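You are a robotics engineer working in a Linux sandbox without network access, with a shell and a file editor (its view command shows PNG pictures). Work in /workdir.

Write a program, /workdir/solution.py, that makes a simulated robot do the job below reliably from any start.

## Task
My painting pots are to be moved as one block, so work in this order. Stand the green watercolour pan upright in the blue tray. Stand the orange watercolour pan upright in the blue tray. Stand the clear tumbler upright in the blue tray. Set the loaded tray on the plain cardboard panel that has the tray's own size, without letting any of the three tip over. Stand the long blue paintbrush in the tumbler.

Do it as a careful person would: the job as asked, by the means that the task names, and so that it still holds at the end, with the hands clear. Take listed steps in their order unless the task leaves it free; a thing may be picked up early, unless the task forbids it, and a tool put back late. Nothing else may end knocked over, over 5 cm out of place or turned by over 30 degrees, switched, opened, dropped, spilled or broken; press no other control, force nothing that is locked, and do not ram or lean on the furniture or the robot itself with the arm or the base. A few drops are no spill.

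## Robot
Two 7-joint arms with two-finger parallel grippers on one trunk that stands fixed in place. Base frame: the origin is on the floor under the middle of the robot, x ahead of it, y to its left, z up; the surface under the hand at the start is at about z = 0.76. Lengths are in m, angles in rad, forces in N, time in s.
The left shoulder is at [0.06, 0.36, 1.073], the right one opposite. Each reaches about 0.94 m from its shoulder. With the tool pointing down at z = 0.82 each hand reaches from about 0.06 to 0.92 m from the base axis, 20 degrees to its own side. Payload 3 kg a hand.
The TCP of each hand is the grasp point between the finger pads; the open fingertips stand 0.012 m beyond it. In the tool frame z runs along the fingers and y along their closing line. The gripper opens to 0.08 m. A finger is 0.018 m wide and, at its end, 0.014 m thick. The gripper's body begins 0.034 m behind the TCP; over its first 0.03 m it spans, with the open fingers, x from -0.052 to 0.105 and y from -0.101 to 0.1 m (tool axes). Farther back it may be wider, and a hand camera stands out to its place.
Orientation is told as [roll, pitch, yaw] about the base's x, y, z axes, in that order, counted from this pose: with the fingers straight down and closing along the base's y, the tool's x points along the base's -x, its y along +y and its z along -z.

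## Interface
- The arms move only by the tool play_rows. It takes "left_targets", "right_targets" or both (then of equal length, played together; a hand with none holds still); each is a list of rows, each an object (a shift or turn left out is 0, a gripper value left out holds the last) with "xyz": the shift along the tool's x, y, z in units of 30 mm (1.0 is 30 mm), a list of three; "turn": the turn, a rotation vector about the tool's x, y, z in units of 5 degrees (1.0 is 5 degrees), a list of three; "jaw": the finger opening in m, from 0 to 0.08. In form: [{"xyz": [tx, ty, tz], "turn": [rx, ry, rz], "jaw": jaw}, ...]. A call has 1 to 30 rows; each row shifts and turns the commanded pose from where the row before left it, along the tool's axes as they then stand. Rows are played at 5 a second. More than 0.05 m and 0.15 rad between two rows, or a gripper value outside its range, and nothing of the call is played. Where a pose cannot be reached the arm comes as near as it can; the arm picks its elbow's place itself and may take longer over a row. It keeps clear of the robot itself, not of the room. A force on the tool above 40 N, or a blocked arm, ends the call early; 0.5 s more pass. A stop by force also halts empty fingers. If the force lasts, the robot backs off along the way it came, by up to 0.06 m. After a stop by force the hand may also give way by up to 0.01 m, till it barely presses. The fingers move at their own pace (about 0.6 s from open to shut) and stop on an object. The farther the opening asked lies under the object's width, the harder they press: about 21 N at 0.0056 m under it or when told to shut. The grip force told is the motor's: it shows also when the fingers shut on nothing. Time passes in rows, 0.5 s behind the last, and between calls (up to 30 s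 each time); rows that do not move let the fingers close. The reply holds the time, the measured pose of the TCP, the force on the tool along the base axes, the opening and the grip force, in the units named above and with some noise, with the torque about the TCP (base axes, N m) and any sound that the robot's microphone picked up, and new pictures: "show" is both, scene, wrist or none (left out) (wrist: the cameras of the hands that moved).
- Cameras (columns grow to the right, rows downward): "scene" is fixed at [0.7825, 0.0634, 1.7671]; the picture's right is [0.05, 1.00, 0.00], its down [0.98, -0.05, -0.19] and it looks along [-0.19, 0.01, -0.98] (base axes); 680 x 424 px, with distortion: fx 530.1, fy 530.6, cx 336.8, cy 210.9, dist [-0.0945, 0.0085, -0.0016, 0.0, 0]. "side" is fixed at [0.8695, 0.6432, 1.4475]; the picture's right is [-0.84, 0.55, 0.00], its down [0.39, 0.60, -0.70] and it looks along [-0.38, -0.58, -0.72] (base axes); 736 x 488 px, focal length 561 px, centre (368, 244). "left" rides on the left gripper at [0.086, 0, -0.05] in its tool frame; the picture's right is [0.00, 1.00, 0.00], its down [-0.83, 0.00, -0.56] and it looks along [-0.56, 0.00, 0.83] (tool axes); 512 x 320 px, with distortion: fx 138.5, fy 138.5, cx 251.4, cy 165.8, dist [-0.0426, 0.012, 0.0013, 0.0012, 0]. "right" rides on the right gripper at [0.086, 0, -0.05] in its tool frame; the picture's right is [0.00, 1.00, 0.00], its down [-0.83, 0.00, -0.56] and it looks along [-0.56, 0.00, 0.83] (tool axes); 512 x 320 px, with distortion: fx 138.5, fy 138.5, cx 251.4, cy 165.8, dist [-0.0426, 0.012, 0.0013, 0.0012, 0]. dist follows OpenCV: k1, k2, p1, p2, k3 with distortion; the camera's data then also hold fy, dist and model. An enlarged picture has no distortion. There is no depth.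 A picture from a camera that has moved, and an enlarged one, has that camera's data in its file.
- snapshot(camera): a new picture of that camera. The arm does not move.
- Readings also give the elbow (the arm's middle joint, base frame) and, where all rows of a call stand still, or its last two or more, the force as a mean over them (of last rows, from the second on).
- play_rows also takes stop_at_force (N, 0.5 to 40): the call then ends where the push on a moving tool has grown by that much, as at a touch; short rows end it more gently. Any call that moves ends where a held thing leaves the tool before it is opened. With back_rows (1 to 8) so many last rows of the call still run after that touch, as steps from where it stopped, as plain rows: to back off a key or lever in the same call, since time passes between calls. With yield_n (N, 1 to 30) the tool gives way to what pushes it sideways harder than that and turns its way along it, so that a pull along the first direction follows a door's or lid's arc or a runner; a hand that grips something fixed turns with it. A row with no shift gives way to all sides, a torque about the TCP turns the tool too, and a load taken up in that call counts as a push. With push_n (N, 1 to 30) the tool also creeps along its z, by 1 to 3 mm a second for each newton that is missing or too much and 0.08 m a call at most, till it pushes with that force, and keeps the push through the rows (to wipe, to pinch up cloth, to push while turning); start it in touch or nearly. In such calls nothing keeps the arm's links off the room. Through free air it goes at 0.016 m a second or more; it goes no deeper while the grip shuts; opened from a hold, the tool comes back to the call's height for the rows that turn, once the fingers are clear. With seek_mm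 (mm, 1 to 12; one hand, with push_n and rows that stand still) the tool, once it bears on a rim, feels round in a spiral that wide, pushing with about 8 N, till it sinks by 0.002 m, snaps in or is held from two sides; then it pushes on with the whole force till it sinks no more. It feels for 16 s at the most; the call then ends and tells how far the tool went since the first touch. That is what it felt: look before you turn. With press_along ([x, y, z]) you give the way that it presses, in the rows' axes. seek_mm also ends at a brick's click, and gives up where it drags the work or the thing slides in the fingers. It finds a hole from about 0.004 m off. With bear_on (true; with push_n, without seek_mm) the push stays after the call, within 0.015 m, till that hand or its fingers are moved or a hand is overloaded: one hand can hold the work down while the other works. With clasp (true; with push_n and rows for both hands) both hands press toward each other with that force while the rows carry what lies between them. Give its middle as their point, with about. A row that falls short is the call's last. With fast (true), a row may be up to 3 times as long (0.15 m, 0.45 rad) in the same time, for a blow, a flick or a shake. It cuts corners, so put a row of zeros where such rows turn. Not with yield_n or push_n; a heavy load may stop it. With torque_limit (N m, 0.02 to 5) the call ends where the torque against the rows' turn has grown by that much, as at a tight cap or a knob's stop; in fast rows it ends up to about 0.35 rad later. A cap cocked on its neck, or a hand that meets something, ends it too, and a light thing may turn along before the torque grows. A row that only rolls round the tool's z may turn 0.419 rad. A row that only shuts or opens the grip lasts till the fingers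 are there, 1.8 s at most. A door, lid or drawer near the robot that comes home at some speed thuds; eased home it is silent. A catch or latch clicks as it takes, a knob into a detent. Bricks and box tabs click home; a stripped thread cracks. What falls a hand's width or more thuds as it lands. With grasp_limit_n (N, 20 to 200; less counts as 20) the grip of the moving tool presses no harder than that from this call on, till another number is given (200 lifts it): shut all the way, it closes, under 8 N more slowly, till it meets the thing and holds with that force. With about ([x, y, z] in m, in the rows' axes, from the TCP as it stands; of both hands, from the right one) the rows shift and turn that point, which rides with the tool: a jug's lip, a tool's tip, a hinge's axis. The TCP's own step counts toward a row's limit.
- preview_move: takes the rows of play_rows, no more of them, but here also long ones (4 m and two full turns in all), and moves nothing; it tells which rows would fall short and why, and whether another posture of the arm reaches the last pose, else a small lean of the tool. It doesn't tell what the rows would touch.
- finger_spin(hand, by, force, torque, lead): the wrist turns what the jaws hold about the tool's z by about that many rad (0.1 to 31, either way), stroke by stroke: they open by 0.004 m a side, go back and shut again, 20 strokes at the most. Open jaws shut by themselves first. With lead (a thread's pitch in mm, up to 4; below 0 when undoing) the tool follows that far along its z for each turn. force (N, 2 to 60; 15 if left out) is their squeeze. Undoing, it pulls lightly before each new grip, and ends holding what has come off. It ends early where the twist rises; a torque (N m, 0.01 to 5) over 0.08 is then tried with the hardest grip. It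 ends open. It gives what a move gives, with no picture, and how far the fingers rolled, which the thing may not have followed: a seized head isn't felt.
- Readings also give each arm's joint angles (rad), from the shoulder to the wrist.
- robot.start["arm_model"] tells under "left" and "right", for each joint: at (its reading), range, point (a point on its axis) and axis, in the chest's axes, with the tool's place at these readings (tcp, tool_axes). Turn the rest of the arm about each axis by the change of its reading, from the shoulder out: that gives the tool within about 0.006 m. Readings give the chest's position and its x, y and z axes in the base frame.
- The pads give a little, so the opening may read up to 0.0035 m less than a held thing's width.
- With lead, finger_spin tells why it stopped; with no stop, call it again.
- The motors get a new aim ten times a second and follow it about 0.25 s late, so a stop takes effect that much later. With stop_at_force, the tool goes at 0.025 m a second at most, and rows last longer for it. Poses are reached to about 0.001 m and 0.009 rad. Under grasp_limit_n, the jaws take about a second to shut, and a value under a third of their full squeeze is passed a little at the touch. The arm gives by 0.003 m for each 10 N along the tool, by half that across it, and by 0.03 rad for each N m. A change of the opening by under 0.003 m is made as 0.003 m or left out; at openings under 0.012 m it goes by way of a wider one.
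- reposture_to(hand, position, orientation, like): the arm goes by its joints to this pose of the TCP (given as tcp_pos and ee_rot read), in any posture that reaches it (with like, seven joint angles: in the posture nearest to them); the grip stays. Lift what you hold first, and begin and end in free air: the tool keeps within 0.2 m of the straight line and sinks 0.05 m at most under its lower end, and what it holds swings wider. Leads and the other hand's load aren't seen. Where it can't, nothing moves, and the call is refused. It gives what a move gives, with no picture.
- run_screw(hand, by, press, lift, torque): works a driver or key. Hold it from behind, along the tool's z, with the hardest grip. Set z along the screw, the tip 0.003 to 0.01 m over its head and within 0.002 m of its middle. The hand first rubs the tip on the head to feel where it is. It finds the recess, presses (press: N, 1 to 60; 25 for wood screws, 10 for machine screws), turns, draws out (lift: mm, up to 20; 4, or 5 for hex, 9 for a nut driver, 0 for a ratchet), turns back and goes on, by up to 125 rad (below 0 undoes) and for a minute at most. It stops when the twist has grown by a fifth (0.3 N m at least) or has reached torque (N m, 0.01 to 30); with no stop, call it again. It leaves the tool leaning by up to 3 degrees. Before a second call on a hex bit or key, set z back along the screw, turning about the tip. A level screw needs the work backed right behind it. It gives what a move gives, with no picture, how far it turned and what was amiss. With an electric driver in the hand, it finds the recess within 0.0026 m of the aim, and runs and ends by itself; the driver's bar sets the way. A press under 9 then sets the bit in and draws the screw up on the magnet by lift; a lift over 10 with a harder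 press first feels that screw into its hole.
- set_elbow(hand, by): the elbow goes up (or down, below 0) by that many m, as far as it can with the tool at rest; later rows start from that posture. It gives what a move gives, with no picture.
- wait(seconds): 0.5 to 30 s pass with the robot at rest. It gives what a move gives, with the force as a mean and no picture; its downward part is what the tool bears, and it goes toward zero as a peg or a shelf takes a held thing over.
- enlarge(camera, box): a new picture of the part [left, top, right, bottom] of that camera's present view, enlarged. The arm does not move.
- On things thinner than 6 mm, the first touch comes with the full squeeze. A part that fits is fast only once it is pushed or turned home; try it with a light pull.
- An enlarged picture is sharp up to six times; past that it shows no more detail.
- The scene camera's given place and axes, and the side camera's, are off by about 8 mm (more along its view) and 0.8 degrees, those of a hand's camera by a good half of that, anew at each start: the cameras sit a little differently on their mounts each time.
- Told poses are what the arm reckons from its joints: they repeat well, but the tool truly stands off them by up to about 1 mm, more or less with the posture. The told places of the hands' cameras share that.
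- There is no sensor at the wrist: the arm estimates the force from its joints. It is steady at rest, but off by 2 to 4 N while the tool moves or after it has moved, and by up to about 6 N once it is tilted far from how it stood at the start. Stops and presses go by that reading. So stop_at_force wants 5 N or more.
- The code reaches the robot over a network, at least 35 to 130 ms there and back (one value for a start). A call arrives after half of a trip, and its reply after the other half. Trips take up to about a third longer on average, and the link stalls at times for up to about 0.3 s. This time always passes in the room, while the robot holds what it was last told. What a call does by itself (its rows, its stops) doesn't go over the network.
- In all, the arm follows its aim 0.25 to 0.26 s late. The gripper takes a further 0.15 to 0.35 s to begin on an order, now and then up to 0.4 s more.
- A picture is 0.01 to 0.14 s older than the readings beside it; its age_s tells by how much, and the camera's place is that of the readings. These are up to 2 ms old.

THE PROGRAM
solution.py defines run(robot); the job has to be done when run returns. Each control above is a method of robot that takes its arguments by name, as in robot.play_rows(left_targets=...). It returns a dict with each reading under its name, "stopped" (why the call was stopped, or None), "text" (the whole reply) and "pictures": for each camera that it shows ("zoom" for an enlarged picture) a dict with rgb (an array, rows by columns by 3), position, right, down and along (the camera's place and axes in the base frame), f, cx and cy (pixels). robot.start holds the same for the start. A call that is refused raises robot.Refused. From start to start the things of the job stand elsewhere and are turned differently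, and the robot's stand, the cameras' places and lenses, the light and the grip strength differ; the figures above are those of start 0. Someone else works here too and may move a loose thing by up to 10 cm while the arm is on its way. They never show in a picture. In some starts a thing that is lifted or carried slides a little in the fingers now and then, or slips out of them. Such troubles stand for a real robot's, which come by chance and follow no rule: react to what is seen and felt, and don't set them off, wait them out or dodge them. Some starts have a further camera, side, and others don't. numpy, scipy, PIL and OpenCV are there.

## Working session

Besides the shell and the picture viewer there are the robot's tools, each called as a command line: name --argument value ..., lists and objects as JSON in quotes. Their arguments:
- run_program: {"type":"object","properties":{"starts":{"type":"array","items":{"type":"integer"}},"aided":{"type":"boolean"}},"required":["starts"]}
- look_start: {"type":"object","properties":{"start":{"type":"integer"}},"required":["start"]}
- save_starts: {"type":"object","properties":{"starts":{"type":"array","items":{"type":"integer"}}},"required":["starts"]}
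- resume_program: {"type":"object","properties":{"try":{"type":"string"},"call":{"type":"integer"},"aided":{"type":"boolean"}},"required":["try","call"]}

Start 0 reads:
clock: 0.0
left_tcp_pos: [0.4903, 0.2521, 1.0411]
left_ee_rot: [0.0, 0.002, 0.0]
left_wrist_force: [0.0, 0.0, 0.0]
left_moment: [0.0, 0.0, 0.0]
left_finger_gap: 0.0799
left_grip_force: 0.1
left_joint angles: [0.113, -0.278, 0.127, 2.454, 0.044, 0.967, 0.211]
left_elbow: [0.0508, 0.351, 1.3991]
right_tcp_pos: [0.5819, -0.1408, 1.0417]
right_ee_rot: [0.0, -0.002, 0.002]
right_wrist_force: [0.0, 0.0, 0.0]
right_moment: [0.0, 0.0, 0.0]
right_finger_gap: 0.0799
right_grip_force: 0.0
right_joint angles: [0.311, 0.082, 0.089, 2.046, -0.009, 1.014, 0.401]
right_elbow: [0.1599, -0.3199, 1.3809]
chest position: [-0.0, -0.0001, 1.073]
chest axes: [[1.0, 0.0, 0.0], [0.0, 1.0, 0.0], [0.0, 0.0, 1.0]]
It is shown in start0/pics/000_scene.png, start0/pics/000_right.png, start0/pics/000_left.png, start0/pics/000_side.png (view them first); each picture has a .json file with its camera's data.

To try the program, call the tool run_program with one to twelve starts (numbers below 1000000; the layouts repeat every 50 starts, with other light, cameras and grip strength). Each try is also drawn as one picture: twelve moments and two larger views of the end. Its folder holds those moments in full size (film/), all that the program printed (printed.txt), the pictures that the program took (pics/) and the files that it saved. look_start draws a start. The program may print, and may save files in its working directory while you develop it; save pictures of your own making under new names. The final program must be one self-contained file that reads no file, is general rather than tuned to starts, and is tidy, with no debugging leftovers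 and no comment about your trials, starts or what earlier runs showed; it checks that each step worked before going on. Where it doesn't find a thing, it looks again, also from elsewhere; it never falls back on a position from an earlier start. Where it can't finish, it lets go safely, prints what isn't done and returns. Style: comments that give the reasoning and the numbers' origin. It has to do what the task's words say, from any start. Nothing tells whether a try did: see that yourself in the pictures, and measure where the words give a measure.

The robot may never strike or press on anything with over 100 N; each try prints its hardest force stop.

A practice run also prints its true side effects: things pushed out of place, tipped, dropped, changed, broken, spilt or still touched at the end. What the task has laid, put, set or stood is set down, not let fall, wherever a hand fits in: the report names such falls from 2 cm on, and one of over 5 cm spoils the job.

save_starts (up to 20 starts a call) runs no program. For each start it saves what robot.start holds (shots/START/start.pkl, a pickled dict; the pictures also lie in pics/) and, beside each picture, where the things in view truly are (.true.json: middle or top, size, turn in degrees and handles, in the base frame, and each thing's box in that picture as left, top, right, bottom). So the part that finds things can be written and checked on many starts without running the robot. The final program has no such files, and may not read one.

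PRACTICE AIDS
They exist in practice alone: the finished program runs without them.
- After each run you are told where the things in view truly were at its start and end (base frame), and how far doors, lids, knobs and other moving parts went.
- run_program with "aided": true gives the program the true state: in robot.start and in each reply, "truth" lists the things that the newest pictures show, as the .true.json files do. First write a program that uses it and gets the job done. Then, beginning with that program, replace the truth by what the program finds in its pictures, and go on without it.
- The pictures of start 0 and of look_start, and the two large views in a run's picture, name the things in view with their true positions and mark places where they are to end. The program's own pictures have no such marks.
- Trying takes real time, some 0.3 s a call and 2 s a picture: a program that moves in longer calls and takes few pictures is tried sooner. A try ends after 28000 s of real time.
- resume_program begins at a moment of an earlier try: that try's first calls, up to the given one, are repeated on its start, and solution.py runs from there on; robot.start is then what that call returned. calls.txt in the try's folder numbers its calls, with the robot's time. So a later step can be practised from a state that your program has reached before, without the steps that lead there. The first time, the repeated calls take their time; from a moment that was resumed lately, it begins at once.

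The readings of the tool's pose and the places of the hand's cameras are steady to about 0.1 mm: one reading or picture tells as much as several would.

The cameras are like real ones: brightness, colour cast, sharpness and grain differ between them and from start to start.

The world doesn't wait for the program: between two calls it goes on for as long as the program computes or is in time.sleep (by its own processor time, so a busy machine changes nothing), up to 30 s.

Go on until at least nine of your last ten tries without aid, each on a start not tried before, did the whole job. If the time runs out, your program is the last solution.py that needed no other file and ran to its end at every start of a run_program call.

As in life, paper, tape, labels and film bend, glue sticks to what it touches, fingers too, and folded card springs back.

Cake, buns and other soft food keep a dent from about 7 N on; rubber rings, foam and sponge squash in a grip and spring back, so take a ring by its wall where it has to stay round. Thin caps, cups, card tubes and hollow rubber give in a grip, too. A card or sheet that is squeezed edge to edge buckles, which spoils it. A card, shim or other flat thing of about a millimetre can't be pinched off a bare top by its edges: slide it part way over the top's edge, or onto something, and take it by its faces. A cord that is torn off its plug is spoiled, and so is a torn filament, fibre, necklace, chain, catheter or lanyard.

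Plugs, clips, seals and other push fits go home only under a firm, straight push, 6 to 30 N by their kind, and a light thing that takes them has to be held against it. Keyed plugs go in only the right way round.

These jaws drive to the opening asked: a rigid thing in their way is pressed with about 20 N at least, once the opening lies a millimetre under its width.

```bash
cd /workdir; ls -laR . | head -60; cat start0/pics/*.json; nproc; python3 -c "import cv2, scipy, numpy; print(cv2.__version__, scipy.__version__, numpy.__version__)"
```

```text
.:
total 16
drwxr-xr-x  4 agent agent 4096 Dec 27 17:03 .
drwxr-xr-x 22 root  root  4096 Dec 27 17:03 ..
drwxr-xr-x  2 agent agent 4096 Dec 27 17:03 pics
drwxr-xr-x  3 agent agent 4096 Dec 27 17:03 start0

./pics:
total 8
drwxr-xr-x 2 agent agent 4096 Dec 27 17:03 .
drwxr-xr-x 4 agent agent 4096 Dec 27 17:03 ..

./start0:
total 12
drwxr-xr-x 3 agent agent 4096 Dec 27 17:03 .
drwxr-xr-x 4 agent agent 4096 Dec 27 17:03 ..
drwxr-xr-x 2 agent agent 4096 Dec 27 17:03 pics

./start0/pics:
total 1532
drwxr-xr-x 2 agent agent   4096 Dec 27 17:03 .
drwxr-xr-x 3 agent agent   4096 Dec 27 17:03 ..
-rw-r--r-- 1 agent agent    273 Jan  1  1970 000_left.json
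-rw-r--r-- 1 agent agent 242701 Jan  1  1970 000_left.png
-rw-r--r-- 1 agent agent    274 Jan  1  1970 000_right.json
-rw-r--r-- 1 agent agent 258812 Jan  1  1970 000_right.png
-rw-r--r-- 1 agent agent    272 Jan  1  1970 000_scene.json
-rw-r--r-- 1 agent agent 410750 Jan  1  1970 000_scene.png
-rw-r--r-- 1 agent agent    196 Jan  1  1970 000_side.json
-rw-r--r-- 1 agent agent 619850 Jan  1  1970 000_side.png
{"position": [0.4042, 0.2522, 1.0928], "right": [0.001, 1.0, -0.0005], "down": [0.8272, -0.0005, 0.5619], "along": [0.5619, -0.0009, -0.8272], "f": 138.5, "cx": 251.4, "cy": 165.8, "fy": 138.5, "dist": [-0.0426, 0.012, 0.0013, 0.0012, 0], "model": "radial", "age_s": 0.072}{"position": [0.4946, -0.1417, 1.0925], "right": [-0.0008, 1.0, -0.0001], "down": [0.8253, 0.0007, 0.5647], "along": [0.5647, 0.0004, -0.8253], "f": 138.5, "cx": 251.4, "cy": 165.8, "fy": 138.5, "dist": [-0.0426, 0.012, 0.0013, 0.0012, 0], "model": "radial", "age_s": 0.098}{"position": [0.7825, 0.0634, 1.7671], "right": [0.0483, 0.9988, 0.0], "down": [0.9812, -0.0475, -0.1869], "along": [-0.1867, 0.009, -0.9824], "f": 530.1, "cx": 336.8, "cy": 210.9, "fy": 530.6, "dist": [-0.0945, 0.0085, -0.0016, 0.0, 0], "model": "radial", "age_s": 0.078}{"position": [0.8695, 0.6432, 1.4475], "right": [-0.8352, 0.5499, 0.0], "down": [0.3937, 0.598, -0.6981], "along": [-0.3839, -0.5831, -0.716], "f": 561.2, "cx": 368.0, "cy": 244.0, "age_s": 0.085}2
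4.12.0 1.16.1 2.3.5
```

View /workdir/start0/pics/000_scene.png

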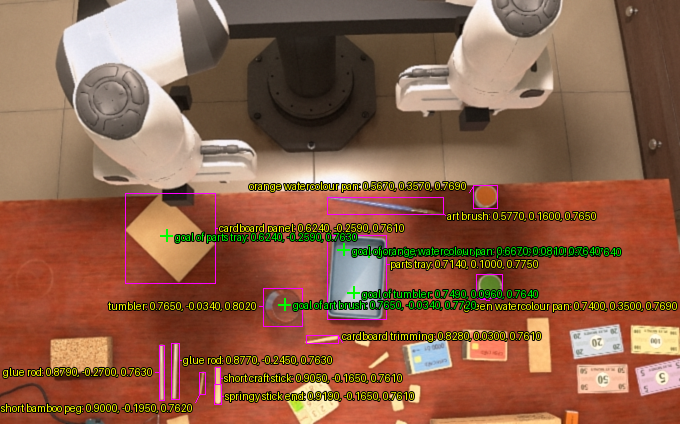

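View /workdir/start0/pics/000_side.png

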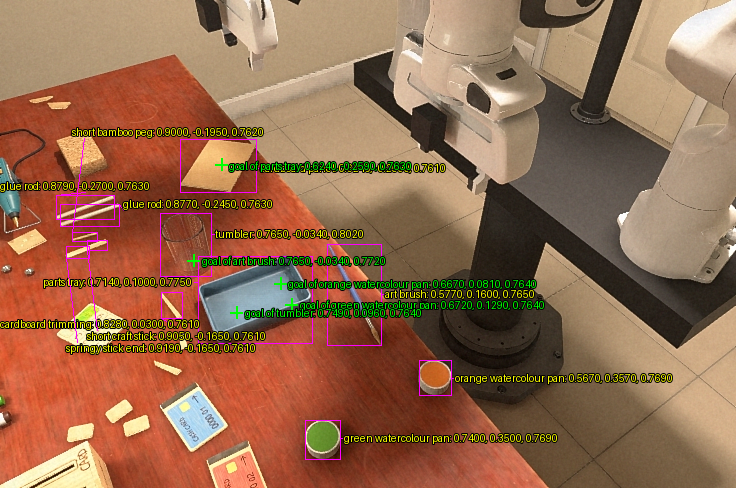

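View /workdir/start0/pics/000_left.png

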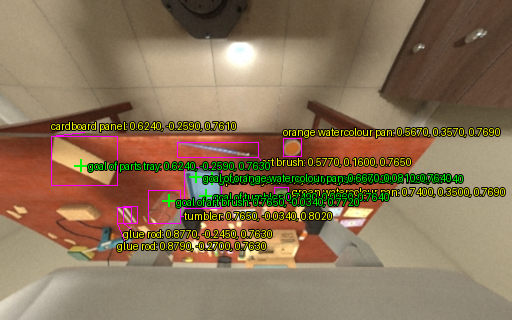

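View /workdir/start0/pics/000_right.png

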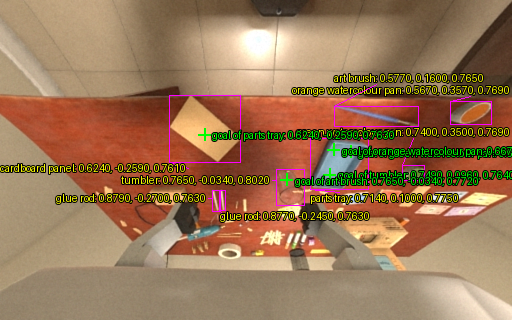

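save_starts --starts '[0,1,2,3,4,5,6,7,8,9,10,11,12,13,14,15,16,17,18,19]'

```text
shots/0: start.pkl, pics/000_scene.true.json, pics/000_right.true.json, pics/000_left.true.json, pics/000_side.true.json
shots/1: start.pkl, pics/000_scene.true.json, pics/000_right.true.json, pics/000_left.true.json, pics/000_side.true.json
shots/2: start.pkl, pics/000_scene.true.json, pics/000_right.true.json, pics/000_left.true.json, pics/000_side.true.json
shots/3: start.pkl, pics/000_scene.true.json, pics/000_right.true.json, pics/000_left.true.json, pics/000_side.true.json
shots/4: start.pkl, pics/000_scene.true.json, pics/000_right.true.json, pics/000_left.true.json, pics/000_side.true.json
shots/5: start.pkl, pics/000_scene.true.json, pics/000_right.true.json, pics/000_left.true.json, pics/000_side.true.json
shots/6: start.pkl, pics/000_scene.true.json, pics/000_right.true.json, pics/000_left.true.json, pics/000_side.true.json
shots/7: start.pkl, pics/000_scene.true.json, pics/000_right.true.json, pics/000_left.true.json, pics/000_side.true.json
shots/8: start.pkl, pics/000_scene.true.json, pics/000_right.true.json, pics/000_left.true.json, pics/000_side.true.json
shots/9: start.pkl, pics/000_scene.true.json, pics/000_right.true.json, pics/000_left.true.json, pics/000_side.true.json
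shots/10: start.pkl, pics/000_scene.true.json, pics/000_right.true.json, pics/000_left.true.json, pics/000_side.true.json
shots/11: start.pkl, pics/000_scene.true.json, pics/000_right.true.json, pics/000_left.true.json, pics/000_side.true.json
shots/12: start.pkl, pics/000_scene.true.json, pics/000_right.true.json, pics/000_left.true.json, pics/000_side.true.json
shots/13: start.pkl, pics/000_scene.true.json, pics/000_right.true.json, pics/000_left.true.json, pics/000_side.true.json
shots/14: start.pkl, pics/000_scene.true.json, pics/000_right.true.json, pics/000_left.true.json, pics/000_side.true.json
shots/15: start.pkl, pics/000_scene.true.json, pics/000_right.true.json, pics/000_left.true.json, pics/000_side.true.json
shots/16: start.pkl, pics/000_scene.true.json, pics/000_right.true.json, pics/000_left.true.json, pics/000_side.true.json
shots/17: start.pkl, pics/000_scene.true.json, pics/000_right.true.json, pics/000_left.true.json, pics/000_side.true.json
shots/18: start.pkl, pics/000_scene.true.json, pics/000_right.true.json, pics/000_left.true.json, pics/000_side.true.json
shots/19: start.pkl, pics/000_scene.true.json, pics/000_right.true.json, pics/000_left.true.json, pics/000_side.true.json
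```

```bash
cd /workdir; ls shots/0 shots/0/pics; cat shots/0/pics/000_scene.true.json; python3 -c "
import pickle
s=pickle.load(open('shots/0/start.pkl','rb'))
for k,v in s.items():
    if k=='pictures':
        for c,p in v.items(): print(c,{a:(b if a!='rgb' else b.shape) for a,b in p.items()})
    else: print(k,repr(v)[:3000])
"
```

```text
shots/0:
pics
start.pkl

shots/0/pics:
000_left.json
000_left.png
000_left.true.json
000_right.json
000_right.png
000_right.true.json
000_scene.json
000_scene.png
000_scene.true.json
000_side.json
000_side.png
000_side.true.json
{"time_s": 0.0, "things": [{"name": "green watercolour pan", "centre": [0.74, 0.35, 0.769], "size": [0.044, 0.044, 0.018], "yaw": -90.0, "tilt": 0, "foot_top_z": [0.76, 0.778], "box": [476, 274, 502, 298]}, {"name": "parts tray", "top": [0.714, 0.1, 0.764], "size": [0.144, 0.094], "yaw": -6.0}, {"name": "orange watercolour pan", "centre": [0.567, 0.357, 0.769], "size": [0.044, 0.044, 0.018], "yaw": -170.0, "tilt": 0, "foot_top_z": [0.76, 0.778], "box": [473, 185, 497, 208]}, {"name": "tumbler", "centre": [0.765, -0.034, 0.802], "size": [0.065, 0.063, 0.085], "yaw": -17.0, "tilt": 0, "foot_top_z": [0.76, 0.845], "box": [263, 288, 302, 326]}, {"name": "parts tray", "centre": [0.714, 0.1, 0.775], "size": [0.15, 0.1, 0.03], "yaw": -6.0, "tilt": 0, "foot_top_z": [0.76, 0.79], "box": [327, 235, 386, 319]}, {"name": "cardboard panel", "top": [0.624, -0.259, 0.763], "size": [0.14, 0.09], "yaw": 46.0}, {"name": "art brush", "centre": [0.577, 0.16, 0.765], "size": [0.225, 0.009, 0.01], "yaw": 80.0, "tilt": 0, "foot_top_z": [0.76, 0.77], "box": [327, 197, 443, 214]}, {"name": "water glass", "top": [0.765, -0.034, 0.772], "size": [0.039, 0.039], "yaw": -17.0}, {"name": "cardboard panel", "centre": [0.624, -0.259, 0.761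], "size": [0.15, 0.1, 0.003], "yaw": 46.0, "tilt": 0, "foot_top_z": [0.76, 0.763], "box": [125, 193, 215, 283]}, {"name": "cardboard trimming", "centre": [0.828, 0.03, 0.761], "size": [0.064, 0.006, 0.003], "yaw": -82.0, "tilt": 0, "foot_top_z": [0.76, 0.763], "box": [306, 335, 338, 343]}, {"name": "short craft stick", "centre": [0.905, -0.165, 0.761], "size": [0.066, 0.01, 0.002], "yaw": 0.0, "tilt": 0, "foot_top_z": [0.76, 0.762], "box": [215, 367, 220, 384]}, {"name": "glue rod", "centre": [0.877, -0.245, 0.763], "size": [0.007, 0.007, 0.1], "yaw": -92.0, "tilt": 90, "foot_top_z": [0.759, 0.768], "box": [171, 343, 179, 399]}, {"name": "glue rod", "centre": [0.879, -0.27, 0.763], "size": [0.007, 0.007, 0.1], "yaw": -89.0, "tilt": 90, "foot_top_z": [0.759, 0.768], "box": [159, 345, 164, 400]}, {"name": "short bamboo peg", "centre": [0.9, -0.195, 0.762], "size": [0.04, 0.004, 0.004], "yaw": -8.0, "tilt": 0, "foot_top_z": [0.76, 0.764], "box": [199, 372, 205, 394]}, {"name": "springy stick end", "centre": [0.919, -0.165, 0.761], "moves": "turns", "axis": [0.0, -1.0, 0.0], "pivot": [0.902, -0.165, 0.761], "now": -0.0, "shut_open": [0.0, 12.0], "box": [214, 384, 221, 404]}]}stopped None
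text 'clock: 0.0\nleft_tcp_pos: [0.4903, 0.2521, 1.0411]\nleft_ee_rot: [0.0, 0.002, 0.0]\nleft_wrist_force: [0.0, 0.0, 0.0]\nleft_moment: [0.0, 0.0, 0.0]\nleft_finger_gap: 0.0799\nleft_grip_force: 0.1\nleft_joint angles: [0.113, -0.278, 0.127, 2.454, 0.044, 0.967, 0.211]\nleft_elbow: [0.0508, 0.351, 1.3991]\nright_tcp_pos: [0.5819, -0.1408, 1.0417]\nright_ee_rot: [0.0, -0.002, 0.002]\nright_wrist_force: [0.0, 0.0, 0.0]\nright_moment: [0.0, 0.0, 0.0]\nright_finger_gap: 0.0799\nright_grip_force: 0.0\nright_joint angles: [0.311, 0.082, 0.089, 2.046, -0.009, 1.014, 0.401]\nright_elbow: [0.1599, -0.3199, 1.3809]\nchest position: [-0.0, -0.0001, 1.073]\nchest axes: [[1.0, 0.0, 0.0], [0.0, 1.0, 0.0], [0.0, 0.0, 1.0]]'
clock 0.0
left_tcp_pos [0.4903, 0.2521, 1.0411]
left_ee_rot [0.0, 0.002, 0.0]
left_wrist_force [0.0, 0.0, 0.0]
left_moment [0.0, 0.0, 0.0]
left_finger_gap 0.0799
left_grip_force 0.1
left_joint angles [0.113, -0.278, 0.127, 2.454, 0.044, 0.967, 0.211]
left_elbow [0.0508, 0.351, 1.3991]
right_tcp_pos [0.5819, -0.1408, 1.0417]
right_ee_rot [0.0, -0.002, 0.002]
right_wrist_force [0.0, 0.0, 0.0]
right_moment [0.0, 0.0, 0.0]
right_finger_gap 0.0799
right_grip_force 0.0
right_joint angles [0.311, 0.082, 0.089, 2.046, -0.009, 1.014, 0.401]
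right_elbow [0.1599, -0.3199, 1.3809]
chest position [-0.0, -0.0001, 1.073]
chest axes [[1.0, 0.0, 0.0], [0.0, 1.0, 0.0], [0.0, 0.0, 1.0]]
scene {'position': array([0.7825, 0.0634, 1.7671]), 'right': array([0.0483, 0.9988, 0.    ]), 'down': array([ 0.9812, -0.0475, -0.1869]), 'along': array([-0.1867,  0.009 , -0.9824]), 'f': 530.1, 'cx': 336.8, 'cy': 210.9, 'fy': 530.6, 'dist': array([-0.0945,  0.0085, -0.0016,  0.    ,  0.    ]), 'model': 'radial', 'age_s': 0.078, 'rgb': (424, 680, 3)}
right {'position': array([ 0.4946, -0.1417,  1.0925]), 'right': array([-8.e-04,  1.e+00, -1.e-04]), 'down': array([8.253e-01, 7.000e-04, 5.647e-01]), 'along': array([ 5.647e-01,  4.000e-04, -8.253e-01]), 'f': 138.5, 'cx': 251.4, 'cy': 165.8, 'fy': 138.5, 'dist': array([-0.0426,  0.012 ,  0.0013,  0.0012,  0.    ]), 'model': 'radial', 'age_s': 0.098, 'rgb': (320, 512, 3)}
left {'position': array([0.4042, 0.2522, 1.0928]), 'right': array([ 1.e-03,  1.e+00, -5.e-04]), 'down': array([ 8.272e-01, -5.000e-04,  5.619e-01]), 'along': array([ 0.5619, -0.0009, -0.8272]), 'f': 138.5, 'cx': 251.4, 'cy': 165.8, 'fy': 138.5, 'dist': array([-0.0426,  0.012 ,  0.0013,  0.0012,  0.    ]), 'model': 'radial', 'age_s': 0.072, 'rgb': (320, 512, 3)}
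side {'position': array([0.8695, 0.6432, 1.4475]), 'right': array([-0.8352,  0.5499,  0.    ]), 'down': array([ 0.3937,  0.598 , -0.6981]), 'along': array([-0.3839, -0.5831, -0.716 ]), 'f': 561.2, 'cx': 368.0, 'cy': 244.0, 'age_s': 0.085, 'rgb': (488, 736, 3)}
arm_model {'left': {'at': [0.11397, -0.27786, 0.12723, 2.45323, 0.04328, 0.96621, 0.21153], 'range': [[-2.86234, 2.86234], [-1.72788, 1.72788], [-2.86234, 2.86234], [0.10472, 3.03687], [-2.86234, 2.86234], [-0.57596, 3.12414], [-3.64774, 2.07694]], 'point': [[0.06, 0.36, 0.0], [0.06, 0.36, 0.0], [-0.0261, 0.3699, 0.3039], [0.0509, 0.3505, 0.3263], [0.4045, 0.2707, 0.1752], [0.4045, 0.2707, 0.1752], [0.4904, 0.2522, 0.0681]], 'axis': [[0.0, 0.0, -1.0], [0.1137, 0.9935, 0.0], [0.2725, -0.0312, -0.9617], [0.2341, 0.9716, 0.0348], [-0.8033, 0.1731, 0.5699], [0.2102, 0.9777, -0.0007], [0.0019, 0.0003, 1.0]], 'slides': [False, False, False, False, False, False, False], 'tcp': [0.4902, 0.2521, -0.0319], 'tool_axes': [[-1.0, 0.0003, 0.0019], [0.0003, 1.0, -0.0003], [-0.0019, -0.0003, -1.0]]}, 'right': {'at': [0.30997, 0.08186, 0.08936, 2.04518, -0.00873, 1.01334, 0.40212], 'range': [[-2.86234, 2.86234], [-1.72788, 1.72788], [-2.86234, 2.86234], [0.10472, 3.03687], [-2.86234, 2.86234], [-0.57596, 3.12414], [-3.64774, 2.07694]], 'point': [[0.06, -0.36, 0.0], [0.06, -0.36, 0.0], [0.0846, -0.3521, 0.3149], [0.1604, -0.3201, 0.3082], [0.5007, -0.1756, 0.1756], [0.5007, -0.1756, 0.1756], [0.5817, -0.141, 0.0688]], 'axis': [[0.0, 0.0, 1.0], [-0.3051, 0.9523, 0.0], [0.0779, 0.0249, 0.9967], [-0.3885, 0.9214, 0.0073], [0.7812, 0.3335, -0.5277], [-0.3927, 0.9197, -0.0001], [0.0015, 0.0005, -1.0]], 'slides': [False, False, False, False, False, False, False], 'tcp': [0.5819, -0.1409, -0.0312], 'tool_axes': [[-1.0, -0.0014, -0.0015], [-0.0014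, 1.0, 0.0005], [0.0015, 0.0005, -1.0]]}}
```

save_starts --starts '[20,21,22,23,24,25,26,27,28,29]'

```text
shots/20: start.pkl, pics/000_scene.true.json, pics/000_right.true.json, pics/000_left.true.json, pics/000_side.true.json
shots/21: start.pkl, pics/000_scene.true.json, pics/000_right.true.json, pics/000_left.true.json, pics/000_side.true.json
shots/22: start.pkl, pics/000_scene.true.json, pics/000_right.true.json, pics/000_left.true.json, pics/000_side.true.json
shots/23: start.pkl, pics/000_scene.true.json, pics/000_right.true.json, pics/000_left.true.json, pics/000_side.true.json
shots/24: start.pkl, pics/000_scene.true.json, pics/000_right.true.json, pics/000_left.true.json, pics/000_side.true.json
shots/25: start.pkl, pics/000_scene.true.json, pics/000_right.true.json, pics/000_left.true.json, pics/000_side.true.json
shots/26: start.pkl, pics/000_scene.true.json, pics/000_right.true.json, pics/000_left.true.json, pics/000_side.true.json
shots/27: start.pkl, pics/000_scene.true.json, pics/000_right.true.json, pics/000_left.true.json, pics/000_side.true.json
shots/28: start.pkl, pics/000_scene.true.json, pics/000_right.true.json, pics/000_left.true.json, pics/000_side.true.json
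shots/29: start.pkl, pics/000_scene.true.json, pics/000_right.true.json, pics/000_left.true.json, pics/000_side.true.json
```

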